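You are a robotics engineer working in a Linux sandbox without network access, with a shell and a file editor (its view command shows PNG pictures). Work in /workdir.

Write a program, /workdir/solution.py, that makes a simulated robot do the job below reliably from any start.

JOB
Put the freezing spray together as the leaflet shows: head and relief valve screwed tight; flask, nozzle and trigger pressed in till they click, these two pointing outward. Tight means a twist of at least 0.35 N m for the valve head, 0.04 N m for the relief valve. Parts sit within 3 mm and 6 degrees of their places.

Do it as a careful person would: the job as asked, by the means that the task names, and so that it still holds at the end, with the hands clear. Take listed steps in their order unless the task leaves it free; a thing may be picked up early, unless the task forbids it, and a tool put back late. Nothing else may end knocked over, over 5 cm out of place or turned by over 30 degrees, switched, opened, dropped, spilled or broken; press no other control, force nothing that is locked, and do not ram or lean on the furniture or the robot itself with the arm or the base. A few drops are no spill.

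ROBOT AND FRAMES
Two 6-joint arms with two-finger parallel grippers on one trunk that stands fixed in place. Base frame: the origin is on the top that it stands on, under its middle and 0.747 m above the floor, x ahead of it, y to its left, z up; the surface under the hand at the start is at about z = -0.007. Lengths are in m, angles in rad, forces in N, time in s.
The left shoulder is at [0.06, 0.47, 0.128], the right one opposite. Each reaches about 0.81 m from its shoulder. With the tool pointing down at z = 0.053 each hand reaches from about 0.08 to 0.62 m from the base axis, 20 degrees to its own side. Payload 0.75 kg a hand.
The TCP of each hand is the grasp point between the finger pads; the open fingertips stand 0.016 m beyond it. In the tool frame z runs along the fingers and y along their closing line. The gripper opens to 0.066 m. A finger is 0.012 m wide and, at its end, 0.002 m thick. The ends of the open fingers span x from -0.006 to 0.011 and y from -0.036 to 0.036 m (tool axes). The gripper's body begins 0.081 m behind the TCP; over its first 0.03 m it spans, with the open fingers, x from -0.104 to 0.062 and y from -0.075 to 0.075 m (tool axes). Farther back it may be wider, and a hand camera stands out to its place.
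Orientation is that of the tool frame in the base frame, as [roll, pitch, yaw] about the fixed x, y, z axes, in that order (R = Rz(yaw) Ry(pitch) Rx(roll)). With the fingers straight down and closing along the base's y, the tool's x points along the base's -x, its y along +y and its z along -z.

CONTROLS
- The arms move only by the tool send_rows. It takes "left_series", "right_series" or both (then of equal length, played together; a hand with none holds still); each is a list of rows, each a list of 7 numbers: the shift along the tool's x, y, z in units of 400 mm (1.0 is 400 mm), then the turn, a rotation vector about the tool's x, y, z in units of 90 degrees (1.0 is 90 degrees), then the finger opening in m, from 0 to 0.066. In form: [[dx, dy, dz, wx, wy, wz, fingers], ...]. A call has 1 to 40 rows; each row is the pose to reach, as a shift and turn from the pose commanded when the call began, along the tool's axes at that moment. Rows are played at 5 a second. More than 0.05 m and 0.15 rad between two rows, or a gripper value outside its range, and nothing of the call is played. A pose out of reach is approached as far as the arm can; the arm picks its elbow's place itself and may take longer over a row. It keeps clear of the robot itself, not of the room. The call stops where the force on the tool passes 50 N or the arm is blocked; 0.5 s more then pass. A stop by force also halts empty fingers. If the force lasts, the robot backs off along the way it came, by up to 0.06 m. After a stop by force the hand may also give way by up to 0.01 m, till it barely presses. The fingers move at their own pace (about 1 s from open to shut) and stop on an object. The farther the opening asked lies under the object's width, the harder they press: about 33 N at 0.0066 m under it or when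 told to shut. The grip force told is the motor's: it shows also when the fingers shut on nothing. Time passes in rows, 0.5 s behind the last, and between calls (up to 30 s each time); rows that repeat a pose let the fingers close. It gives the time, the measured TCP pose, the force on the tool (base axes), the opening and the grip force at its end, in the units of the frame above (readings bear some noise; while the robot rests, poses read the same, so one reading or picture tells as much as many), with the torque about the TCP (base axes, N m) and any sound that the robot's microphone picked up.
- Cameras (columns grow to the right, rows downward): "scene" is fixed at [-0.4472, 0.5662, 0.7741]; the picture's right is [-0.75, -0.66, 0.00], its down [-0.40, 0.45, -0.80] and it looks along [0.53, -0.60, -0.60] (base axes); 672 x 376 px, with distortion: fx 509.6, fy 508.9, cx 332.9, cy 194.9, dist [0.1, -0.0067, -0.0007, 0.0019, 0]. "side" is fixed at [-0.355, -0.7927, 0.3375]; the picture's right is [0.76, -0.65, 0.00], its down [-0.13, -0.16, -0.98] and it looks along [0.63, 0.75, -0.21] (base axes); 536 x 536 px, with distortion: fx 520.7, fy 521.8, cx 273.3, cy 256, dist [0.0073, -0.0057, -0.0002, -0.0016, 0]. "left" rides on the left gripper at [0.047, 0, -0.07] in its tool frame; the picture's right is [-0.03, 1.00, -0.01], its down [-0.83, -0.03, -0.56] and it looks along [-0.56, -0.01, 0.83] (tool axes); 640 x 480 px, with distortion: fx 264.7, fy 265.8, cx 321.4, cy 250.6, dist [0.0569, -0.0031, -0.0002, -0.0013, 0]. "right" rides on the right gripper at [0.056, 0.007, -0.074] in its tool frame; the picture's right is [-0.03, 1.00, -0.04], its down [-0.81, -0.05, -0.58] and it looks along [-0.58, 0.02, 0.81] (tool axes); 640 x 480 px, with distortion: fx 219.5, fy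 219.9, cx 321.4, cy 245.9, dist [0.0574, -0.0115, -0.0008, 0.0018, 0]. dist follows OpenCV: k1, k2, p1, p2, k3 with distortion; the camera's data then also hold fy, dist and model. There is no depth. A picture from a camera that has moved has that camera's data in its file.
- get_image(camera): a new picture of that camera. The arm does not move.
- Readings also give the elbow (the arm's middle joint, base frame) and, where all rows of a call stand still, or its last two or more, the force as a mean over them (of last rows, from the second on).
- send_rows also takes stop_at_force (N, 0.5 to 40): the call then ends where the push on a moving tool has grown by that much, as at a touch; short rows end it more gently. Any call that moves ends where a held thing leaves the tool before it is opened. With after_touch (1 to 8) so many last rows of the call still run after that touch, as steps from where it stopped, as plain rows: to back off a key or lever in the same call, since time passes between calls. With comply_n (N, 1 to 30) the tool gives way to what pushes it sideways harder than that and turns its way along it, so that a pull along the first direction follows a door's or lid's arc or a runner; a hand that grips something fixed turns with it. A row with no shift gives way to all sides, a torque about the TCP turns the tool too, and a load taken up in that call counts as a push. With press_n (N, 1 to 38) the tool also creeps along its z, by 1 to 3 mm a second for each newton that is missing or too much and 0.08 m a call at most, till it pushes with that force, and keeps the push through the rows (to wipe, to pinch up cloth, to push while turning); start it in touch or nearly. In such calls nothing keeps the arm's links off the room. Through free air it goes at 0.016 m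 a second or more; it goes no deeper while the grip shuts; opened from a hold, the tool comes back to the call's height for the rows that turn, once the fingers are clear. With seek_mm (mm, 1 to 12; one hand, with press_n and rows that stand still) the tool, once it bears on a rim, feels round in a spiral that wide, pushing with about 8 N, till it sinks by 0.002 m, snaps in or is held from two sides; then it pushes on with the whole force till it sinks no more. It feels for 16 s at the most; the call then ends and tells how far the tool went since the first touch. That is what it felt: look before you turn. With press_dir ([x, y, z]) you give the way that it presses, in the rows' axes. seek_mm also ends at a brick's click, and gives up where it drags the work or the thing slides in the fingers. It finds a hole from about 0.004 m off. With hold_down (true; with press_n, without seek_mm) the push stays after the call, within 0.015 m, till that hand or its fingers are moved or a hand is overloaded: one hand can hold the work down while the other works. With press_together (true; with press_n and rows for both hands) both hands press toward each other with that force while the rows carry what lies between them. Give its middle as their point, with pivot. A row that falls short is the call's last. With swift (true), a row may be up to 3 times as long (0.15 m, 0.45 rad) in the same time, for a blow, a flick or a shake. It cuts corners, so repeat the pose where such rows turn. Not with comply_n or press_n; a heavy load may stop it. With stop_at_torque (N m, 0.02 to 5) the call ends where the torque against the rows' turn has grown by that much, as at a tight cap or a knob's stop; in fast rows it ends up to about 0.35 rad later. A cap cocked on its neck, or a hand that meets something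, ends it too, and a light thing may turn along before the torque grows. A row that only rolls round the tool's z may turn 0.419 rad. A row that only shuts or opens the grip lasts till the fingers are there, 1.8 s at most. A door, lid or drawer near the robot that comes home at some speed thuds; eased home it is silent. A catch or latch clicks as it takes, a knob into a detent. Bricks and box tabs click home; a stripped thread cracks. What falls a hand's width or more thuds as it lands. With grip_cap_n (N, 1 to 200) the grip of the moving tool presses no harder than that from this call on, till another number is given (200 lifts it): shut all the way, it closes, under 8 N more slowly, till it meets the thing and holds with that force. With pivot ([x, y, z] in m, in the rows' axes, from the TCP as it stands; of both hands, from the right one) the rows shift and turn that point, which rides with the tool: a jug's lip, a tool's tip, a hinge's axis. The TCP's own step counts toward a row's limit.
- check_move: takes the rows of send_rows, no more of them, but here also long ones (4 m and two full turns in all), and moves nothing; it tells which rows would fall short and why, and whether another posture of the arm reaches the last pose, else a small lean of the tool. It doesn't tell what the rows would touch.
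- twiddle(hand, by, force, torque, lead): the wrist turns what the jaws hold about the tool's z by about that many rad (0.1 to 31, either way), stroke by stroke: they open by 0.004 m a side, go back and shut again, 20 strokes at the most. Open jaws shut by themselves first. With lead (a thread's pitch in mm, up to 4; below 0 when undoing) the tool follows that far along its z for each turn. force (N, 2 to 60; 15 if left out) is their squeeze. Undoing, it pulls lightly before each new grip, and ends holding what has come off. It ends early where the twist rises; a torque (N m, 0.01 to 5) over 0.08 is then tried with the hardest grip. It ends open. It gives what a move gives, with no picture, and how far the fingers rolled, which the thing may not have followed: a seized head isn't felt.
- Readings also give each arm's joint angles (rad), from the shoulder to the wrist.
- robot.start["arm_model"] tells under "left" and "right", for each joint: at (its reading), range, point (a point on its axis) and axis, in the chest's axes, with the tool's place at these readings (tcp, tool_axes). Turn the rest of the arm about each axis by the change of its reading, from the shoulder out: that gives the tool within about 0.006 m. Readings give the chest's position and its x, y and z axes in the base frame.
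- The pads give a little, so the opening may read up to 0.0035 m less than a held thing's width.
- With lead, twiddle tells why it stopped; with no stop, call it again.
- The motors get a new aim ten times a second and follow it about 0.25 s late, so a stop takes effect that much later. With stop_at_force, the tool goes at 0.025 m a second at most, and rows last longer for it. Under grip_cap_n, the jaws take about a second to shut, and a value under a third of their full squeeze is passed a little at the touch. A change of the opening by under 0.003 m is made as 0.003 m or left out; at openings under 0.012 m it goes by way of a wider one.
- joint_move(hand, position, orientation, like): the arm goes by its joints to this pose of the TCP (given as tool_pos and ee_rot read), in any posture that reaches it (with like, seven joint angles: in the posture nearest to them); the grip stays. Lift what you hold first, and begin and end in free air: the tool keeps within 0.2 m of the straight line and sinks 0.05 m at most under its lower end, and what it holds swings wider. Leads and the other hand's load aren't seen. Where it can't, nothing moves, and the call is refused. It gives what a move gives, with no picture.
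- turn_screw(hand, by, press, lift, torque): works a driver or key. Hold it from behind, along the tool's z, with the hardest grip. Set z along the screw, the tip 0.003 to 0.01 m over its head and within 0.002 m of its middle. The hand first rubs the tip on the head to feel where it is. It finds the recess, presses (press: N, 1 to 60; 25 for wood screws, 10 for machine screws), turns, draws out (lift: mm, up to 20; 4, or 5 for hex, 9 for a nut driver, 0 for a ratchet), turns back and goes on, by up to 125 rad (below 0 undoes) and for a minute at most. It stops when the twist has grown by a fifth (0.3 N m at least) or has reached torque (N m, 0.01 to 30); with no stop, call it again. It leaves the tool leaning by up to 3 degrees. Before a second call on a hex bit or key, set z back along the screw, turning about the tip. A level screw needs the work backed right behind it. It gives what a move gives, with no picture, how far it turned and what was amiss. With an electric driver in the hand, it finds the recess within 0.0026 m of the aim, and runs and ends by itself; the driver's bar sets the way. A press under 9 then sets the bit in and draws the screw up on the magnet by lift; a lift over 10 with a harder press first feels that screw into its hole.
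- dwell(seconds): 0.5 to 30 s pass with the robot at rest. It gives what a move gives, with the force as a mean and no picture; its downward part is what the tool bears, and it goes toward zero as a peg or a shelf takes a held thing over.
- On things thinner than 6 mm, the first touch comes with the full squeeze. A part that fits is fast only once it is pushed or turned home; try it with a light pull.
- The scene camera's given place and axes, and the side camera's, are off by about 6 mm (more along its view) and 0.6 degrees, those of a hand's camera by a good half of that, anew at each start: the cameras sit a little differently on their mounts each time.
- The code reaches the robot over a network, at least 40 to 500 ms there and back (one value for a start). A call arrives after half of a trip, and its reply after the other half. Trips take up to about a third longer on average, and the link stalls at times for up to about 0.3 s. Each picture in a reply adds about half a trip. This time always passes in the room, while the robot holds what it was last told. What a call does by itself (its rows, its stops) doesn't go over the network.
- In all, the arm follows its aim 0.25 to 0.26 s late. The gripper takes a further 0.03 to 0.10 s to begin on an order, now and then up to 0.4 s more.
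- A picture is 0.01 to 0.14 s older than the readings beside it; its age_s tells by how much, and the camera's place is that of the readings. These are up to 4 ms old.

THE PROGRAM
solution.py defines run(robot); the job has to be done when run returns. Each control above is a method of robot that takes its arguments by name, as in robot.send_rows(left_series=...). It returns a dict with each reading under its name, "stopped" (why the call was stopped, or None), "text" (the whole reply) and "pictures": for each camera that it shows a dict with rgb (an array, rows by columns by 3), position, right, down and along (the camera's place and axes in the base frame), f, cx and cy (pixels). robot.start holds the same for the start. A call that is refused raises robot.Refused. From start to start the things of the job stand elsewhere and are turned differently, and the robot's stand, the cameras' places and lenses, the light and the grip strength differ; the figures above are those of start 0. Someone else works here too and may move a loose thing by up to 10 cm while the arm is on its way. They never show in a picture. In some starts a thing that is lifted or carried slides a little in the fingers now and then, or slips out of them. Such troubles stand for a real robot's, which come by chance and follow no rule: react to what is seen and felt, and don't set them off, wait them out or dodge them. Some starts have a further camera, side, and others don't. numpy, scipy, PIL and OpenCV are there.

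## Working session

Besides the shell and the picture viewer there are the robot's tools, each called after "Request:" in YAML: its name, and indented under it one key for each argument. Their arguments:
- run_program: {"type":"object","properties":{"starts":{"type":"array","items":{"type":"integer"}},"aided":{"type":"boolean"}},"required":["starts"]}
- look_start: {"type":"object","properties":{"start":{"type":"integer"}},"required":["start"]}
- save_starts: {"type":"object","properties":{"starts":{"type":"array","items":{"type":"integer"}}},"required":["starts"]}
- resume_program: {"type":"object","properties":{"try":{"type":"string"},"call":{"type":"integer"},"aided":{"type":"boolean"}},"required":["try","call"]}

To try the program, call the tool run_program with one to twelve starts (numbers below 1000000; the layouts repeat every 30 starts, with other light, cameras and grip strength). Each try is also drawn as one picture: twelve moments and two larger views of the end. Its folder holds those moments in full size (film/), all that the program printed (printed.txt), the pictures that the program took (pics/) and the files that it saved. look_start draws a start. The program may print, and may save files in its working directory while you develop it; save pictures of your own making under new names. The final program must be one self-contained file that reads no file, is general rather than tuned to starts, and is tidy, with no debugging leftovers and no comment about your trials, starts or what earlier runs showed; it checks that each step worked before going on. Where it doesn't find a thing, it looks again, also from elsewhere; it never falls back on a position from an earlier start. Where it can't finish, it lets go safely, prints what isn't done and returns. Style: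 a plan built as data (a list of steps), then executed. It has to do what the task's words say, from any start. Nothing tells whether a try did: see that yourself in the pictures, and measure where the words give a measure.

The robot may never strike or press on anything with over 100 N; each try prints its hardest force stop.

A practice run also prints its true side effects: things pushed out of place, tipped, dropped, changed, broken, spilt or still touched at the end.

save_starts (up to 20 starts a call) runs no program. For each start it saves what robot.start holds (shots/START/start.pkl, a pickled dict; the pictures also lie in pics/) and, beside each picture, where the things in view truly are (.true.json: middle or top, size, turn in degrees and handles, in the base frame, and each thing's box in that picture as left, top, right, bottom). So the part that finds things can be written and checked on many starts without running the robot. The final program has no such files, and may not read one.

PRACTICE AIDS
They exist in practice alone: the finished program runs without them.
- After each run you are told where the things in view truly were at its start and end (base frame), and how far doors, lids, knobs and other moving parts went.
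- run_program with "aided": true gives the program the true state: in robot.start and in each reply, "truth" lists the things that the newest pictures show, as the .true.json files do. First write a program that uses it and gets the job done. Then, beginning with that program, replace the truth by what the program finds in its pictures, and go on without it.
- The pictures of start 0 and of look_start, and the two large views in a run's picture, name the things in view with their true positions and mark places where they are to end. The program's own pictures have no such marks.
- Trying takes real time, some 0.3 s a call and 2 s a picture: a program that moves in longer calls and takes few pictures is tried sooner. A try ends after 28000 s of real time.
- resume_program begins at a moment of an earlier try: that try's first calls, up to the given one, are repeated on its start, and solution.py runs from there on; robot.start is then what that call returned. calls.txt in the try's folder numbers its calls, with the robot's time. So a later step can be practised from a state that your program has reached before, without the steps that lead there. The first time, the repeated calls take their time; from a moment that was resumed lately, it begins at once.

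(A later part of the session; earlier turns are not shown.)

Request:
run_program:
  starts: [212,239,250,252,253,254,255,258,261,263]
  aided: true

```text
start 212: the program ran to its end; ended at 965 s after 562 calls; force stops 0; side effects: w cryo grip is still touched; picture: runs/094_start212/film.png
truly, at the start (base frame, m): spray foot middle [0.172, 0.042, 0.012], turned -106.0 degrees; insulating sleeve middle [0.098, 0.181, 0.036], turned -145.0 degrees; seal ring middle [0.171, -0.132, 0.017]; dip tube middle [0.235, -0.164, 0.062], turned 33.0 degrees; spray flask middle [0.238, 0.136, 0.061], turned -132.0 degrees; valve head middle [0.175, 0.282, 0.023], turned -117.0 degrees; relief valve middle [0.157, -0.196, 0.022], turned -41.0 degrees; spray nozzle middle [0.144, -0.28, 0.046], turned -99.0 degrees; spray trigger middle [0.217, -0.279, 0.042], turned 81.0 degrees; leaflet middle [0.427, -0.134, 0.133], turned -110.0 degrees; spray parts stand middle [0.19, -0.206, 0.05], turned -99.0 degrees
truly, at the end (base frame, m): spray foot middle [0.137, -0.006, 0.009], turned -28.0 degrees; insulating sleeve middle [0.137, -0.005, 0.055], turned -84.0 degrees; seal ring middle [0.134, -0.005, 0.108]; dip tube middle [0.137, -0.005, 0.089], turned 114.0 degrees; spray flask middle [0.137, -0.006, 0.066], turned -54.0 degrees; valve head middle [0.137, -0.005, 0.133], turned -44.0 degrees; relief valve middle [0.157, -0.197, 0.022], turned -41.0 degrees; spray nozzle middle [0.143, -0.281, 0.046], turned -99.0 degrees; spray trigger middle [0.217, -0.28, 0.042], turned 81.0 degrees; spray parts stand middle [0.189, -0.207, 0.05], turned -99.0 degrees; leaflet middle [0.427, -0.134, 0.133], turned -110.0 degrees
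The spray is put together.
563 calls, 3491 s, cpu 109 s

start 239: the program ran to its end; ended at 1052 s after 628 calls; force stops 0; side effects: w cryo grip is still touched; picture: runs/094_start239/film.png
truly, at the start (base frame, m): spray foot middle [0.046, 0.102, 0.006], turned -100.0 degrees; insulating sleeve middle [0.006, 0.313, 0.03], turned -120.0 degrees; seal ring middle [0.087, -0.122, 0.011]; dip tube middle [0.158, -0.147, 0.057], turned -85.0 degrees; spray flask middle [0.223, 0.218, 0.056], turned -88.0 degrees; valve head middle [0.256, 0.324, 0.017], turned -40.0 degrees; relief valve middle [0.066, -0.205, 0.016], turned -88.0 degrees; spray nozzle middle [0.093, -0.283, 0.041], turned -86.0 degrees; spray trigger middle [0.171, -0.272, 0.036], turned 85.0 degrees; leaflet middle [0.415, 0.048, 0.12], turned -91.0 degrees; spray parts stand middle [0.122, -0.199, 0.044], turned -86.0 degrees; drying beads tub middle [0.349, -0.614, 0.038], turned -74.0 degrees
truly, at the end (base frame, m): spray foot middle [0.133, -0.01, 0.006], turned 80.0 degrees; insulating sleeve middle [0.133, -0.01, 0.056], turned -60.0 degrees; seal ring middle [0.138, -0.01, 0.106]; dip tube middle [0.134, -0.01, 0.087], turned 147.0 degrees; spray flask middle [0.133, -0.01, 0.064], turned 147.0 degrees; valve head middle [0.133, -0.01, 0.132], turned -21.0 degrees; relief valve middle [0.061, -0.204, 0.016], turned -88.0 degrees; spray nozzle middle [0.087, -0.283, 0.041], turned -87.0 degrees; spray trigger middle [0.159, -0.267, 0.036], turned 94.0 degrees; spray parts stand middle [0.117, -0.2, 0.044], turned -87.0 degrees; leaflet middle [0.415, 0.048, 0.12], turned -91.0 degrees
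The spray is put together.
629 calls, 3403 s, cpu 107 s

start 250: the program ran to its end; ended at 919 s after 555 calls; force stops 0; side effects: w cryo grip is still touched; picture: runs/094_start250/film.png
truly, at the start (base frame, m): spray foot middle [0.17, 0.026, 0.004], turned -89.0 degrees; insulating sleeve middle [0.305, 0.169, 0.027], turned -97.0 degrees; seal ring middle [0.101, -0.137, 0.008]; dip tube middle [0.111, -0.214, 0.054], turned 162.0 degrees; spray flask middle [0.235, 0.22, 0.053], turned -96.0 degrees; valve head middle [0.117, 0.214, 0.015], turned -84.0 degrees; relief valve middle [0.028, -0.165, 0.014], turned 66.0 degrees; spray nozzle middle [-0.038, -0.212, 0.038], turned -151.0 degrees; spray trigger middle [0.008, -0.27, 0.034], turned 29.0 degrees; leaflet middle [0.468, -0.021, 0.133], turned -109.0 degrees; drying beads tub middle [0.475, -0.551, 0.027], turned -94.0 degrees; spray parts stand middle [0.049, -0.203, 0.042], turned -151.0 degrees
truly, at the end (base frame, m): spray foot middle [0.119, -0.004, 0.002], turned -112.0 degrees; insulating sleeve middle [0.119, -0.003, 0.05], turned -158.0 degrees; seal ring middle [0.119, -0.006, 0.102]; dip tube middle [0.119, -0.005, 0.083], turned 85.0 degrees; spray flask middle [0.119, -0.004, 0.059], turned -159.0 degrees; valve head middle [0.119, -0.004, 0.127], turned 83.0 degrees; relief valve middle [0.028, -0.166, 0.014], turned 66.0 degrees; spray nozzle middle [-0.039, -0.212, 0.038], turned -151.0 degrees; spray trigger middle [0.007, -0.27, 0.034], turned 29.0 degrees; spray parts stand middle [0.049, -0.204, 0.042], turned -151.0 degrees; leaflet middle [0.468, -0.021, 0.133], turned -109.0 degrees
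The spray is put together.
556 calls, 3429 s, cpu 104 s

start 252: the program ran to its end; ended at 445 s after 283 calls; force stops 0; side effects: none; picture: runs/094_start252/film.png
truly, at the start (base frame, m): spray foot middle [0.199, 0.099, 0.012], turned -107.0 degrees; insulating sleeve middle [0.277, 0.368, 0.035], turned -81.0 degrees; seal ring middle [0.098, -0.08, 0.016]; dip tube middle [0.174, -0.074, 0.061], turned -160.0 degrees; spray flask middle [0.27, 0.254, 0.06], turned -131.0 degrees; valve head middle [0.102, 0.333, 0.023], turned -82.0 degrees; relief valve middle [0.128, -0.153, 0.022], turned -55.0 degrees; spray nozzle middle [0.165, -0.221, 0.046], turned -64.0 degrees; spray trigger middle [0.225, -0.179, 0.041], turned 116.0 degrees; leaflet middle [0.438, 0.077, 0.127], turned -87.0 degrees; spray parts stand middle [0.16, -0.134, 0.049], turned -64.0 degrees
truly, at the end (base frame, m): spray foot middle [0.199, 0.099, 0.012], turned -107.0 degrees; insulating sleeve middle [0.277, 0.368, 0.035], turned -81.0 degrees; seal ring middle [0.098, -0.08, 0.016]; dip tube middle [0.174, -0.074, 0.061], turned -160.0 degrees; spray flask middle [0.27, 0.254, 0.06], turned -131.0 degrees; valve head middle [0.102, 0.333, 0.023], turned -82.0 degrees; relief valve middle [0.128, -0.153, 0.022], turned -55.0 degrees; spray nozzle middle [0.165, -0.221, 0.046], turned -64.0 degrees; spray trigger middle [0.225, -0.179, 0.041], turned 116.0 degrees; spray parts stand middle [0.16, -0.134, 0.049], turned -64.0 degrees; drying beads tub middle [0.484, -0.576, 0.032], turned -106.0 degrees; leaflet middle [0.438, 0.077, 0.127], turned -87.0 degrees
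Setback (find the parts): not found: ring
Setback (find the parts): not found: ring
Setback (find the parts): not found: ring
Setback (find the parts): not found: ring
Setback (find the parts): not found: ring
Setback (find the parts): not found: ring
Not done: find the parts; stand the foot where both hands reach it; press the flask into the foot; slide the sleeve over the flask; make sure of the dip tube on the stand; make sure of the nozzle on the stand; make sure of the trigger on the stand; lay the seal ring round the neck; hang the dip tube into the flask; set the valve head on the neck; hold the spray steady; screw the valve head tight; redraws
284 calls, 581 s, cpu 90 s

start 253: the program ran to its end; ended at 1002 s after 501 calls; force stops 0; side effects: w cryo grip is still touched; picture: runs/094_start253/film.png
truly, at the start (base frame, m): spray foot middle [0.183, 0.085, 0.01], turned -84.0 degrees; insulating sleeve middle [0.104, 0.341, 0.034], turned -92.0 degrees; seal ring middle [0.183, -0.14, 0.015]; dip tube middle [0.23, -0.192, 0.06], turned -83.0 degrees; spray flask middle [0.21, 0.269, 0.059], turned -88.0 degrees; valve head middle [0.045, 0.274, 0.021], turned -45.0 degrees; relief valve middle [0.159, -0.197, 0.02], turned -85.0 degrees; spray nozzle middle [0.105, -0.283, 0.045], turned -46.0 degrees; spray trigger middle [0.172, -0.293, 0.04], turned 60.0 degrees; leaflet middle [0.411, 0.169, 0.13], turned -85.0 degrees; spray parts stand middle [0.173, -0.215, 0.048], turned -120.0 degrees; drying beads tub middle [0.55, -0.467, 0.043], turned -58.0 degrees
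truly, at the end (base frame, m): spray foot middle [0.119, -0.012, 0.01], turned -123.0 degrees; insulating sleeve middle [0.119, -0.011, 0.059], turned -13.0 degrees; seal ring middle [0.121, -0.013, 0.109]; dip tube middle [0.119, -0.013, 0.09], turned -157.0 degrees; spray flask middle [0.119, -0.012, 0.067], turned -166.0 degrees; valve head middle [0.119, -0.012, 0.134], turned -86.0 degrees; relief valve middle [0.158, -0.2, 0.02], turned -85.0 degrees; spray nozzle middle [0.104, -0.286, 0.045], turned -46.0 degrees; spray trigger middle [0.17, -0.296, 0.04], turned 60.0 degrees; spray parts stand middle [0.171, -0.218, 0.048], turned -120.0 degrees; leaflet middle [0.411, 0.169, 0.13], turned -85.0 degrees
The spray is put together.
502 calls, 3246 s, cpu 103 s

start 254: the program ran to its end; ended at 1056 s after 539 calls; force stops 0; side effects: w cryo grip is still touched; picture: runs/094_start254/film.png
truly, at the start (base frame, m): spray foot middle [0.101, 0.153, 0.005], turned -109.0 degrees; insulating sleeve middle [0.288, 0.359, 0.029], turned -80.0 degrees; seal ring middle [0.234, -0.069, 0.009]; dip tube middle [0.286, -0.117, 0.055], turned 166.0 degrees; spray flask middle [0.296, 0.251, 0.054], turned -125.0 degrees; valve head middle [0.077, 0.33, 0.016], turned -84.0 degrees; relief valve middle [0.219, -0.115, 0.015], turned 151.0 degrees; spray nozzle middle [0.169, -0.21, 0.039], turned -112.0 degrees; spray trigger middle [0.242, -0.226, 0.035], turned 68.0 degrees; leaflet middle [0.481, 0.108, 0.135], turned -78.0 degrees; spray parts stand middle [0.231, -0.147, 0.043], turned -112.0 degrees
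truly, at the end (base frame, m): spray foot middle [0.148, 0.004, 0.005], turned 107.0 degrees; insulating sleeve middle [0.148, 0.004, 0.054], turned -126.0 degrees; seal ring middle [0.147, 0.002, 0.104]; dip tube middle [0.148, 0.005, 0.085], turned 14.0 degrees; spray flask middle [0.148, 0.004, 0.062], turned 91.0 degrees; valve head middle [0.148, 0.004, 0.13], turned -72.0 degrees; relief valve middle [0.219, -0.115, 0.015], turned 151.0 degrees; spray nozzle middle [0.169, -0.21, 0.039], turned -112.0 degrees; spray trigger middle [0.242, -0.226, 0.035], turned 68.0 degrees; spray parts stand middle [0.231, -0.148, 0.043], turned -112.0 degrees; leaflet middle [0.481, 0.108, 0.135], turned -78.0 degrees
The spray is put together.
540 calls, 3672 s, cpu 107 s

start 255: the program ran to its end; ended at 853 s after 517 calls; force stops 0; side effects: w cryo grip is still touched; picture: runs/094_start255/film.png
truly, at the start (base frame, m): spray foot middle [0.185, 0.06, 0.006], turned -97.0 degrees; insulating sleeve middle [0.037, 0.271, 0.029], turned -115.0 degrees; seal ring middle [0.108, -0.092, 0.01]; dip tube middle [0.164, -0.133, 0.056], turned 5.0 degrees; spray flask middle [0.174, 0.251, 0.055], turned -69.0 degrees; valve head middle [0.014, 0.128, 0.017], turned -106.0 degrees; relief valve middle [0.084, -0.166, 0.016], turned -122.0 degrees; spray nozzle middle [0.058, -0.237, 0.04], turned -106.0 degrees; spray trigger middle [0.132, -0.245, 0.036], turned 74.0 degrees; leaflet middle [0.493, 0.003, 0.134], turned -85.0 degrees; spray parts stand middle [0.114, -0.169, 0.043], turned -106.0 degrees
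truly, at the end (base frame, m): spray foot middle [0.178, 0.008, 0.006], turned -97.0 degrees; insulating sleeve middle [0.177, 0.008, 0.055], turned 167.0 degrees; seal ring middle [0.176, 0.006, 0.105]; dip tube middle [0.179, 0.008, 0.086], turned -16.0 degrees; spray flask middle [0.178, 0.008, 0.062], turned -88.0 degrees; valve head middle [0.178, 0.008, 0.13], turned -132.0 degrees; relief valve middle [0.084, -0.167, 0.016], turned -122.0 degrees; spray nozzle middle [0.058, -0.238, 0.04], turned -106.0 degrees; spray trigger middle [0.132, -0.246, 0.036], turned 74.0 degrees; spray parts stand middle [0.113, -0.17, 0.043], turned -106.0 degrees; leaflet middle [0.493, 0.003, 0.134], turned -85.0 degrees
The spray is put together.
518 calls, 2699 s, cpu 103 s

start 258: the program ran to its end; ended at 863 s after 488 calls; force stops 0; side effects: w cryo grip is still touched; picture: runs/094_start258/film.png
truly, at the start (base frame, m): spray foot middle [0.211, 0.041, 0.01], turned -97.0 degrees; insulating sleeve middle [0.353, 0.317, 0.033], turned -109.0 degrees; seal ring middle [0.045, -0.111, 0.014]; dip tube middle [0.116, -0.131, 0.058], turned 123.0 degrees; spray flask middle [0.27, 0.218, 0.057], turned -103.0 degrees; valve head middle [0.089, 0.261, 0.02], turned -53.0 degrees; relief valve middle [0.043, -0.186, 0.02], turned 168.0 degrees; spray nozzle middle [0.047, -0.258, 0.043], turned -89.0 degrees; spray trigger middle [0.117, -0.245, 0.039], turned 91.0 degrees; leaflet middle [0.48, -0.059, 0.138], turned -110.0 degrees; spray parts stand middle [0.079, -0.179, 0.047], turned -89.0 degrees; drying beads tub middle [0.506, -0.533, 0.033], turned -141.0 degrees
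truly, at the end (base frame, m): spray foot middle [0.141, -0.012, 0.007], turned 147.0 degrees; insulating sleeve middle [0.142, -0.012, 0.052], turned 169.0 degrees; seal ring middle [0.143, -0.014, 0.104]; dip tube middle [0.141, -0.012, 0.085], turned -23.0 degrees; spray flask middle [0.141, -0.012, 0.063], turned 121.0 degrees; valve head middle [0.141, -0.012, 0.129], turned 57.0 degrees; relief valve middle [0.043, -0.187, 0.02], turned 168.0 degrees; spray nozzle middle [0.047, -0.259, 0.043], turned -89.0 degrees; spray trigger middle [0.118, -0.246, 0.039], turned 91.0 degrees; spray parts stand middle [0.079, -0.18, 0.047], turned -89.0 degrees; leaflet middle [0.48, -0.059, 0.138], turned -110.0 degrees
The spray is put together.
489 calls, 2889 s, cpu 91 s

start 261: the program ran to its end; ended at 1144 s after 585 calls; force stops 0; side effects: w cryo grip is still touched; picture: runs/094_start261/film.png
truly, at the start (base frame, m): spray foot middle [0.172, 0.113, 0.009], turned -103.0 degrees; insulating sleeve middle [0.326, 0.361, 0.032], turned -96.0 degrees; seal ring middle [0.14, -0.077, 0.014]; dip tube middle [0.212, -0.038, 0.056], turned 22.0 degrees; spray flask middle [0.282, 0.213, 0.056], turned -60.0 degrees; valve head middle [0.083, 0.27, 0.02], turned -93.0 degrees; relief valve middle [0.19, -0.119, 0.019], turned -111.0 degrees; spray nozzle middle [0.218, -0.203, 0.042], turned -58.0 degrees; spray trigger middle [0.27, -0.156, 0.038], turned 122.0 degrees; leaflet middle [0.462, 0.003, 0.132], turned -80.0 degrees; spray parts stand middle [0.204, -0.121, 0.045], turned -58.0 degrees
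truly, at the end (base frame, m): spray foot middle [0.113, 0.027, 0.009], turned -176.0 degrees; insulating sleeve middle [0.113, 0.027, 0.056], turned -13.0 degrees; seal ring middle [0.112, 0.03, 0.103]; dip tube middle [0.113, 0.027, 0.085], turned -17.0 degrees; spray flask middle [0.113, 0.027, 0.063], turned -90.0 degrees; valve head middle [0.113, 0.027, 0.128], turned 172.0 degrees; relief valve middle [0.19, -0.119, 0.019], turned -111.0 degrees; spray nozzle middle [0.218, -0.203, 0.042], turned -58.0 degrees; spray trigger middle [0.27, -0.156, 0.038], turned 122.0 degrees; spray parts stand middle [0.204, -0.12, 0.045], turned -58.0 degrees; leaflet middle [0.462, 0.003, 0.132], turned -80.0 degrees
Setback (press the flask into the foot): stopped in row 5 (left hand): the held thing left the tool; the commanded pose is now the measured one
The spray is put together.
586 calls, 3250 s, cpu 111 s

start 263: the program ran to its end; ended at 995 s after 565 calls; force stops 0; side effects: w cryo grip is still touched; picture: runs/094_start263/film.png
truly, at the start (base frame, m): spray foot middle [0.189, 0.094, 0.005], turned -61.0 degrees; insulating sleeve middle [0.097, 0.328, 0.028], turned -98.0 degrees; seal ring middle [0.168, -0.066, 0.01]; dip tube middle [0.239, -0.072, 0.053], turned 100.0 degrees; spray flask middle [0.274, 0.212, 0.052], turned -108.0 degrees; valve head middle [0.003, 0.257, 0.016], turned -120.0 degrees; relief valve middle [0.142, -0.144, 0.015], turned 169.0 degrees; spray nozzle middle [0.153, -0.228, 0.038], turned 170.0 degrees; spray trigger middle [0.23, -0.206, 0.034], turned 89.0 degrees; leaflet middle [0.405, 0.213, 0.116], turned -87.0 degrees; spray parts stand middle [0.194, -0.14, 0.042], turned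 -91.0 degrees
truly, at the end (base frame, m): spray foot middle [0.123, 0.027, 0.005], turned -173.0 degrees; insulating sleeve middle [0.123, 0.027, 0.052], turned -93.0 degrees; seal ring middle [0.12, 0.026, 0.1]; dip tube middle [0.124, 0.027, 0.082], turned 27.0 degrees; spray flask middle [0.123, 0.027, 0.06], turned 170.0 degrees; valve head middle [0.123, 0.027, 0.125], turned -118.0 degrees; relief valve middle [0.147, -0.143, 0.015], turned 168.0 degrees; spray nozzle middle [0.155, -0.228, 0.038], turned 169.0 degrees; spray trigger middle [0.233, -0.208, 0.034], turned 87.0 degrees; spray parts stand middle [0.199, -0.14, 0.042], turned -93.0 degrees; leaflet middle [0.405, 0.213, 0.116], turned -87.0 degrees
The spray is put together.
566 calls, 3093 s, cpu 110 s
```

```bash
cd /workdir && export OMP_NUM_THREADS=1 OPENBLAS_NUM_THREADS=1; for d in runs/094*; do echo -n "${d: -3}: "; grep -h -E "^(offset|redraw)" $d/log.txt | awk '/^offset/{printf "[est %s true %s] ",$2,$3} /^redraw/{printf "p%s:%s%s ",$2,($3=="True"?"":"!"),$4}' | tr -d '(,'; echo; done; python w/rt2.py 094_start212 094_start239 094_start250 094_start253 094_start254 094_start255 094_start258 094_start26 | cut -c1-110 | grep -v "^{"; grep "search ring" runs/094_start252/log.txt | head -4
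```

```text
212: [est 2.42 true 4.0] p0.5:2.8 p2.5:2.2 p2.5:3.5 p0.5:1.8 p2.5:1.4 p0.5:3.0 [est 2.97 true 3.0] 
239: [est 1.21 true 2.4] p0.5:2.5 p2.5:3.2 p0.5:2.3 p2.5:2.2 p0.5:2.9 p2.5:4.1 [est 2.09 true 4.8] 
250: [est 0.08 true 1.3] p2.5:2.2 p0.5:3.3 p0.5:3.0 p2.5:3.3 p2.5:1.3 p0.5:1.8 [est 0.20 true 1.8] 
252: 
253: [est 2.53 true 3.7] p0.5:3.1 p2.5:2.0 p2.5:2.9 p0.5:3.5 p2.5:2.2 p0.5:3.2 [est 2.04 true 2.3] 
254: [est 1.61 true 2.0] p0.5:3.0 p2.5:2.7 p2.5:4.5 p0.5:3.4 p0.5:3.8 p2.5:2.3 [est 2.51 true 2.3] 
255: [est 1.93 true 3.4] p0.5:2.1 p2.5:1.3 p0.5:2.7 p2.5:3.6 p2.5:3.8 p0.5:3.5 [est 2.38 true 3.0] 
258: [est 0.85 true 0.9] p2.5:2.2 p0.5:3.3 p0.5:2.0 p2.5:3.3 p2.5:3.5 p0.5:2.9 [est 1.94 true 3.1] 
261: [est 1.47 true 2.1] p0.5:3.1 p2.5:3.3 p0.5:3.2 p2.5:3.2 p0.5:3.4 p2.5:3.8 [est 1.82 true 3.5] 
263: [est 0.95 true 2.6] p2.5:2.0 p0.5:2.9 p2.5:3.5 p0.5:3.8 p0.5:4.5 p2.5:2.9 [est 2.60 true 2.9] 
212 0:35@8 55:17@10 10:28@9 -> 28@9 n 6 T -6 18
212 0:28@9 54:19@14 9:34@6 -> 27@6 n 6 T -10 24
212 4:27@5 59:27@9 14:34@1 -> 34@0 n 8 T -4 32
212 0:35@-1 54:33@3 11:11@5 -> 12@5 n 8 T -13 24
212 1:15@2 56:29@4 11:14@5 -> 14@8 n 7 T -6 26
212 0:19@8 54:20@-3 10:31@-13 -> 28@-12 n 6 T -7 16
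239 6:23@17 62:26@16 16:24@14 -> 25@13 n 12 T -11 13
239 -2:25@14 51:19@-16 8:19@-15 -> 25@-14 n 5 T -14 27
239 2:33@-14 56:19@-15 11:20@15 -> 20@15 n 7 T -14 17
239 9:20@12 63:23@14 20:23@14 -> 23@14 n 11 T -12 29
239 -1:21@12 55:29@17 9:23@15 -> 24@15 n 6 T -16 15
239 2:28@16 56:32@-14 11:50@-15 -> 47@-15 n 7 T -15 22
250 0:17@-13 54:26@-18 11:17@18 -> 22@16 n 17 T -12 30
250 1:23@17 52:29@16 10:30@12 -> 32@13 n 8 T -8 24
250 0:30@14 54:18@16 10:27@14 -> 28@12 n 7 T -16 27
250 0:30@11 55:23@13 12:33@10 -> 30@8 n 8 T -12 30
250 1:33@6 55:28@6 14:15@2 -> 13@2 n 9 T -15 16
250 0:11@1 54:20@6 9:18@7 -> 17@7 n 6 T -7 17
253 0:34@1 54:22@1 10:23@-8 -> 31@-10 n 14 T -15 23
253 0:30@-9 55:22@-8 9:22@-10 -> 21@-11 n 6 T -11 23
253 -1:30@-10 45:20@-11 0:19@-15 -> 22@-15 n 1 T -13 34
253 0:26@-14 54:24@-14 12:43@14 -> 36@14 n 8 T -7 22
253 0:34@13 55:22@-17 10:31@14 -> 24@14 n 6 T -12 37
253 -1:23@14 53:26@13 8:32@15 -> 32@15 n 6 T -12 32
254 1:22@-13 55:18@-12 11:15@-10 -> 23@-10 n 6 T -11 19
254 0:34@-11 54:17@-10 9:23@-16 -> 27@-17 n 6 T -10 24
254 1:31@-16 56:30@-16 12:36@17 -> 39@17 n 7 T -14 26
254 -1:49@17 53:21@17 10:42@12 -> 35@12 n 6 T -11 20
254 -1:36@10 54:22@15 10:31@12 -> 36@12 n 7 T -15 23
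254 0:38@12 54:29@-14 10:31@17 -> 26@16 n 7 T -10 29
255 0:27@4 55:14@-1 10:23@1 -> 23@2 n 6 T -12 12
255 0:21@2 54:28@-10 9:12@-15 -> 13@-15 n 6 T -13 30
255 0:13@-15 55:27@-17 10:22@17 -> 24@15 n 7 T -11 13
255 0:31@16 54:21@17 9:29@6 -> 32@6 n 6 T -11 18
255 0:32@7 55:20@0 11:34@2 -> 38@3 n 6 T -11 24
255 1:38@4 56:31@-2 10:31@-4 -> 29@-4 n 6 T -6 32
258 0:12@-17 55:31@12 10:15@17 -> 16@17 n 6 T -16 28
258 0:22@16 54:25@17 10:37@17 -> 33@16 n 6 T -20 23
258 1:26@17 56:13@-15 11:21@-12 -> 21@-12 n 7 T -10 20
258 0:20@-13 53:42@-8 7:33@-16 -> 35@-16 n 5 T -10 25
258 1:33@-14 55:30@-13 10:24@-15 -> 35@-16 n 6 T -12 29
258 0:26@-17 55:21@18 10:28@-17 -> 30@-17 n 6 T -10 25
261 -2:24@-17 50:23@-15 4:35@-15 -> 35@-15 n 3 T -9 16
261 0:31@-17 48:30@-14 3:34@-13 -> 34@-13 n 2 T -11 27
261 1:29@-15 55:23@-8 11:33@-16 -> 31@-16 n 8 T -10 15
261 0:32@-16 52:27@-13 7:24@-16 -> 31@-14 n 5 T -9 23
261 11:32@-14 61:38@-10 16:34@-13 -> 35@-13 n 9 T -10 22
261 -7:34@-13 48:16@-9 5:27@-16 -> 36@-16 n 4 T -18 32
263 1:26@-13 55:20@-9 10:14@4 -> 19@1 n 6 T -7 34
263 1:22@-2 54:20@16 9:29@14 -> 30@14 n 6 T -13 19
263 2:25@13 57:23@13 12:35@7 -> 38@7 n 8 T -11 26
263 -2:36@6 51:31@10 7:37@4 -> 36@5 n 6 T -12 19
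263 0:38@5 53:24@3 10:49@4 -> 46@4 n 7 T -14 20
263 1:45@4 56:28@6 11:42@4 -> 33@4 n 7 T -15 26
search ring 8 False [0. 0. 0.] 0 <ring [0.098, -0.08, 0.016] yNone tNone z0.018>
search ring 10 False [0. 0. 0.] 0 <ring [0.098, -0.08, 0.016] yNone tNone z0.018>
search ring 1 False [0. 0. 0.] 0 <ring [0.098, -0.08, 0.016] yNone tNone z0.018>
search ring 8 False [0. 0. 0.] 0 <ring [0.098, -0.08, 0.016] yNone tNone z0.018>
```

```bash
cd /workdir && export OMP_NUM_THREADS=1 OPENBLAS_NUM_THREADS=1 && cat lib/g_world.py && cat w/pv.py w/replay.py && grep -E "^search" runs/094_start252/log.txt | head -12 | cut -c1-150
```

```text
# ---------------------------------------------------------------- the scene

TRUNK = Body(TRUNK_SHAPE, np.eye(4))


class Thing(Node):
    """A part of the spray, or the stand. It has no parent while its place is unknown."""

    def __init__(self, belief, name):
        super().__init__(belief)
        self.name, self.held_shape = name, SHAPES[name]

    @property
    def shape(self):
        return self.held_shape if isinstance(self.parent, Tool) else SHAPES[self.name]

    @property
    def crosswise(self):
        """Whether it has fallen over, or lies across the fingers."""
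        return self.name in SIDE_HOLDS and abs(self.local[2, 2]) < 0.75

    @property
    def round(self):
        """Whether it looks the same however it is turned on its base."""
        return self.name not in ("head", "nozzle", "trigger", "stand") and not self.crosswise


class Camera(Node):
    """A hand's camera. The dark grey fingers show how it sits, and what colour cast it has."""

    def __init__(self, belief, tool, data):
        picture, hand = Picture(data), tool.body(np.eye(4))
        super().__init__(belief, tool, inverse(tool.stated) @ picture.stated, spread(2.6, 0.2))
        slopes = -carried(self.local_slopes(), -self.local[:3, 3])
        prior = slopes @ belief.cov @ slopes.T + np.diag(spread(0.15, 0.1) ** 2)
        fit = Fit(picture, self.local, hand, (), prior)
        if fit.support > 0.6:
            belief.update(slopes, prior, fit.information, fit.pull)
        points = np.vstack([(solid.points + solid.points.mean(0)) / 2
                            for solid in hand.shape.solids if solid.colour == "black"])
        rgb = remap(picture.rgb, picture.project(apply(inverse(self.local), hand.world(points))))
        grey = rgb[rgb.sum(1) <= np.percentile(rgb.sum(1), 70)].mean(0) + 1
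        self.cast = np.clip(grey / grey.mean(), 0.8, 1.2)


class View:
    """A hand camera's picture with the readings at which it was taken."""

    def __init__(self, camera, reply, data):
        self.camera, self.reply, self.picture = camera, reply, Picture(data, camera.cast)

    def colours(self, points):
        return remap(self.picture.rgb, self.picture.project(apply(inverse(self.camera.pose), points)))


class World:
    """The places of the things and of the hands, kept up to date from the hands' pictures."""

    SIGHT = 0.42

    def __init__(self, start):
        self.belief = belief = Belief()
        self.size = belief.add([0.04])
        self.table = Node(belief, None, frame(-0.005 * Z))
        self.things = {name: Thing(belief, name) for name in SHAPES}
        self.tools = {side: Tool(belief, side, start) for side in ("left", "right")}
        self.cameras = {side: Camera(belief, tool, start["pictures"][side])
                        for side, tool in self.tools.items()}

    @property
    def scale(self):
        return 0.97 * np.exp(self.belief.mean[self.size[0]])

    @property
    def mm(self):
        """A millimetre of the shapes, in metres."""
        return self.scale * MM

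    def read(self, reply):
        for tool in self.tools.values():
            tool.read(reply)

    def body(self, thing, pose=None):
        return Body(thing.shape, thing.pose if pose is None else pose, self.scale)

    def bodies(self, *but):
        return [self.body(thing) for thing in self.things.values()
                if thing.parent and thing not in but]

    def screens(self, thing):
        return [TRUNK, *(tool.body() for tool in self.tools.values()), *self.bodies(thing)]

    def patch(self, view, camera, body, slack=0.0):
        """The pixels round a body; none if it is out of sight."""
        middle = apply(inverse(camera), body.world(body.shape.middle))
        reach = (view.picture.focal[0] * (body.shape.radius * body.scale * MM + slack) / middle[2]
                 if middle[2] > 0.01 and norm(middle) < self.SIGHT else 0)
        (left, top), (right, bottom) = (np.clip(view.picture.project(middle) + side, 0, 2000)
                                        .astype(int) for side in (-reach, reach))
        return view.picture.rgb[top:bottom, left:right]

    def fit(self, thing, view):
        """Fit the thing's outline near where it is believed to be; None if it is out of sight."""
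        self.read(view.reply)
        camera, body = view.camera, self.body(thing)
        if not self.patch(view, camera.pose, body).size:
            return None
        ray = body.pose[:3, 3] - camera.pose[:3, 3]
        slopes = thing.slopes() - carried(camera.slopes(), ray)
        slopes[:3, self.size[0]] -= ray
        prior = slopes @ self.belief.cov @ slopes.T + self.model_error(body, ray)
        fit = Fit.best(view.picture, camera.pose, body, self.screens(thing), prior)
        fit.slopes = slopes
        return fit

    @staticmethod
    def model_error(body, ray):
        """What a fit may be off by because the shape and its blurred edges are not quite true."""
        blur = np.hypot(0.1, 0.7 * norm(ray))
        error = np.diag(spread(blur, blur / body.shape.radius / DEG) ** 2)
        error[:3, :3] += np.outer(ray, ray) * (blur / body.shape.radius) ** 2
        return error

    def observe(self, thing, view, least=0.5):
        """Learn from a view that should show this share of a thing; tell how far it bears it out."""
        fit = self.fit(thing, view)
        if not fit or fit.seen < least or fit.length < 30:
            return 0.0
        if fit.support > 0.5:
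            self.belief.update(fit.slopes, fit.prior, fit.information, fit.pull)
        return fit.support - 0.5

    def choose_shape(self, thing, view, shapes):
        """Give a held thing the one of some shapes that a view bears out best."""
        supports = []
        for shape in shapes:
            thing.held_shape = shape
            supports.append(self.fit(thing, view).support)
        thing.held_shape = shapes[np.argmax(supports)]

    def lead(self, thing, view, places, span):
        """The pose within span of any of the places that a view bears out best, and how well."""
        self.read(view.reply)
        camera, screens = view.camera.pose, self.screens(thing)
        twists, found = (2 * SCATTER[:256] - 1) * span, []
        for place in places:
            body = self.body(thing, place)
            patch = self.patch(view, camera, body, span[0])[::2, ::2]
            if not all(likeness(colour, patch).sum() > 1
                       for colour in set(thing.shape.colours) - {"rough"}):
                continue
            outline = Outline(view.picture, camera, body, screens)
            if len(outline.index) > max(0.5 * outline.whole, 10):
                scores = edge_scores(view.picture, camera, outline, place[:3, 3], twists, 2)
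                found.append((scores.max(), nudged(place, twists[scores.argmax()])))
        prior = np.diag(np.clip(span, spread([3, 3, 6], [2, 2, 0.1]), spread([3, 3, 6], 8)) ** 2)
        fits = [Fit(view.picture, camera, self.body(thing, pose), screens, prior)
                for _, pose in sorted(found, key=lambda item: -item[0])[:6]]
        return max([(fit.support * ramp(fit.seen, 0, 0.7), fit.body.pose) for fit in fits],
                   key=lambda item: item[0], default=(0.0, None))

    def lookalikes(self, thing, pose):
        """A pose, and for the nozzle also the reversed one, in which its barrel looks the same."""
        return [pose] + [pose @ frame(61 * self.mm * X, rot(np.pi * Z))] * (thing.name == "nozzle")

    def search(self, thing, views, parent, places, span, sigmas):
        """Put the thing near the one of the places that all views together bear out best."""
        leads = [self.lead(thing, view, places, span) for view in views]
        before = self.belief.copy()
        best = 0.22, thing.parent, thing.nominal, before
        for i in np.argsort([-score for score, _ in leads])[:4]:
            if leads[i][0] < 0.5 or best[0] > 0.9:
                break
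            order = sorted(range(len(views)), key=lambda j: abs(j - i))
            for place in self.lookalikes(thing, inverse(parent.pose) @ leads[i][1]):
                thing.put(parent, place, sigmas)
                merit = sum(self.observe(thing, views[j]) for j in order)
                if merit > best[0]:
                    best = merit, parent, place, self.belief.copy()
                self.belief.restore(before)
        _, thing.parent, thing.nominal, belief = best
        self.belief.restore(belief)
        return belief is not before

    def locate(self, thing, views):
        """Search the views for a thing that stands on the table or on the stand."""
        name, stand, level = thing.name, self.things["stand"], self.table.pose[2, 3]
        turn = [0, 0, 0 if thing.round else 16]
        span, sigmas = spread([27, 27, 0], turn), spread([15, 15, 0.3], turn)
        if thing is stand:
            span = spread([22, 22, 0], [0, 0, 8])
            places = [pose @ frame(-np.multiply(RESTS[guide], [1, 1, 0]) * self.mm)
                      for guide in ("ring", "valve") if self.things[guide].parent is self.table
                      for pose in all_turns(frame([*self.things[guide].pose[:2, 3], level]), 24)]
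            if stand.parent:
                places += [shifted(stand.pose, [x, y, 0])
                           for x, y in product(np.linspace(-0.08, 0.08, 5), repeat=2)]
        elif name in ("tube", "nozzle", "trigger"):
            rest = stand.pose @ frame(np.multiply(RESTS[name], self.mm))
            places = all_turns(rest, 1 if thing.round else 12) if stand.parent else []
            sigmas = spread([8, 8, 1], [3, 3, turn[2]])
            if self.search(thing, views, self.table, places, span, sigmas):
                return True
            places = [shifted(place, [x, y, 0]) for place in places
                      for x, y in product((-0.045, 0, 0.045), repeat=2)]
        else:
            tiles = self.tiles(0)
            if name in RESTS:
                tiles, sigmas[2] = self.tiles(0.01), 0.006
            elif stand.parent:
                tiles = [tile for tile in tiles if not self.floor_under(tile)]
            places = [pose for tile in tiles for pose in all_turns(tile, 1 if thing.round else 12)]
        return self.search(thing, views, self.table, places, span, sigmas)

    def locate_fallen(self, thing, views):
        """Search the views for a thing that lies on its side."""
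        sides = [frame(0 * Z, rot(way * np.pi / 2 * X)) for way in (1, -1)[:2 - thing.round]]
        sides += [frame(-0.008 * Z, rot(30 * DEG * Y))] * (thing.name == "nozzle")  # on hub and tip
        places = [pose @ side for tile in self.tiles(0.011) for pose in all_turns(tile, 18)
                  for side in sides]
        return self.search(thing, views, self.table, places, spread([27, 27, 0], [4, 4, 11]),
                           spread([12, 12, 6], [8, 8, 12]))

    def tiles(self, height):
        return [frame([x, y, self.table.pose[2, 3] + height])
                for x, y in product(np.arange(-0.08, 0.45, 0.05), np.arange(-0.5, 0.51, 0.05))]

    def floor_under(self, pose, rim=np.zeros((1, 3))):
        """How high the stand's plate or bars lie under a rim of points at a pose, in mm."""
        stand = self.body(self.things["stand"])
        points = stand.local(apply(pose, rim * self.mm)) * [1, 1, 0]
        return max([top for top in (8, 15.9)
                    if stand.shape.blocks(points + (top - 1) * Z, points + (top + 1) * Z).any()],
                   default=0)

    def relief(self, tool, *but):
        """What stands in a hand's way."""
        robot = [TRUNK]
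        for other in self.tools.values():
            robot += [Body(SHOULDER_SHAPE, frame(other.shoulder))] + [other.body()] * (other is not tool)
        return Relief(robot + self.bodies(*but), self.table.pose[2, 3])


class Relief:
    """How high things stand over each spot of the table."""

    CELL, CELLS = 0.002, 700

    def __init__(self, bodies, floor):
        heights = np.full((self.CELLS, self.CELLS), floor, np.float32)
        solids = [body.world(solid.points) for body in bodies for solid in body.shape.solids]
        for points in sorted(solids, key=lambda points: points[:, 2].max()):
            cv2.fillConvexPoly(heights, cv2.convexHull(self.cells(points)), points[:, 2].max())
        self.widened = {0: heights}

    def cells(self, points):
        return np.clip(points[:, :2] / self.CELL + self.CELLS / 2, 0, self.CELLS - 1).astype(np.int32)

    def lack(self, points, margin):
        """How far each point would have to rise to top everything within a margin of it."""
        if margin not in self.widened:
            size = 2 * round(margin / self.CELL) + 1
            disc = cv2.getStructuringElement(cv2.MORPH_ELLIPSE, (size, size))
            self.widened[margin] = cv2.dilate(self.widened[0], disc)
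        column, row = self.cells(points).T
        return self.widened[margin][row, column] - points[:, 2]
# pv.py run cols crop(1/0) n...   pictures by log index
exec(open('/workdir/w/ld.py').read())
L,_,_=load('/workdir/runs/'+sys.argv[1]); cols=int(sys.argv[2]); crop=float(sys.argv[3]); tl=[]
for n in sys.argv[4:]:
    if ':' in n: r,n=n.split(':'); L=load('/workdir/runs/'+r)[0]
    im=cv2.imread(list(L[int(n)]['pictures'].values())[-1]['file'])[::-1,::-1]; w,h=int(320*crop),int(240*crop); cy=min(280,480-h)
    im=cv2.resize((255*(im[cy-h:cy+h,320-w:320+w]/255)**.75).astype(np.uint8),(400,300),interpolation=cv2.INTER_AREA if crop>.75 else cv2.INTER_CUBIC); cv2.putText(im,n,(5,18),0,.55,(0,255,255),1); tl.append(im)
sheet(tl,cols)
# replay(run, step, lib): job restored at a checkpoint with a robot that gives the logged replies
import glob,pickle,sys,os
def replay(run,step,lib='lib'):
    os.makedirs('/tmp/rp',exist_ok=True); os.chdir('/tmp/rp'); [os.remove(f) for f in glob.glob('*.pkl')]
    G={'__name__':'builtins'}
    for f in sorted(glob.glob(f'/workdir/{lib}/*.py'))+['/workdir/w/dev.py']: exec(compile(open(f).read(),f,'exec'),G)
    d='/workdir/runs/'+run; L=pickle.load(open(d+'/log.pkl','rb')); cv2=G['cv2']
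    F={c:sorted(glob.glob(f'{d}/pics/*_{c}.png'),key=lambda f:int(os.path.basename(f).split('_')[0])) for c in('left','right','scene','side')}
    for r in L:
        for c,p in r.get('pictures',{}).items(): p['file']=F[c].pop(0) if F[c] else None
    class R:
        Refused=KeyError; start=L[0]; i=pickle.load(open(f'{d}/ck_{step}.pkl','rb'))['call']
        def __getattr__(s,name):
            def f(**kw):
                if name=='joint_move'!=L[s.i+1]['call']: raise KeyError('refused')
                s.i+=1; r=L[s.i]; assert r['call']==name,(s.i,name,r['call'])
                return dict(r,pictures={c:dict(p,rgb=cv2.imread(p['file'])[...,::-1]) for c,p in r['pictures'].items()}) if name=='get_image' else r
            return f
    r=R(); return G,G['restore'](G['Spy'](r),run,step),r,L
search foot 8 True [196.3  92.7  -5. ] 0 <foot [0.199, 0.099, 0.012] y-107.0 t0 z[-0.001, 0.024]>
search ring 8 False [0. 0. 0.] 0 <ring [0.098, -0.08, 0.016] yNone tNone z0.018>
search valve 8 True [ 124.7 -161.5    4.7] 0 <valve [0.128, -0.153, 0.022] y-55.0 t0 z[0.007, 0.036]>
search stand 8 True [ 162.9 -143.2   -5. ] -63 <stand [0.16, -0.134, 0.049] y-64.0 t0 z[-0.001, 0.099]>
search head 8 True [ 98.7 331.3  -5. ] -82 <head [0.102, 0.333, 0.023] y-82.0 t0 z[-0.001, 0.046]>
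search tube 8 True [177.1 -81.4   6.3] -64 <tube [0.174, -0.074, 0.061] y-160.0 t0 z[0.011, 0.111]>
search nozzle 8 True [ 155.  -204.4   24. ] -64 <nozzle [0.165, -0.221, 0.046] y-64.0 t0 z[0.028, 0.063]>
search trigger 8 True [ 220.  -171.7   51.4] -65 <trigger [0.225, -0.179, 0.041] y116.0 t0 z[0.007, 0.076]>
search sleeve 8 True [274.5 369.1  -5. ] 0 <sleeve [0.277, 0.368, 0.035] y-81.0 t0 z[-0.001, 0.071]>
search flask 8 True [268.1 253.4  -5. ] 0 <flask [0.27, 0.254, 0.06] y-131.0 t0 z[-0.001, 0.121]>
search ring 10 False [0. 0. 0.] 0 <ring [0.098, -0.08, 0.016] yNone tNone z0.018>
search ring 1 False [0. 0. 0.] 0 <ring [0.098, -0.08, 0.016] yNone tNone z0.018>
```

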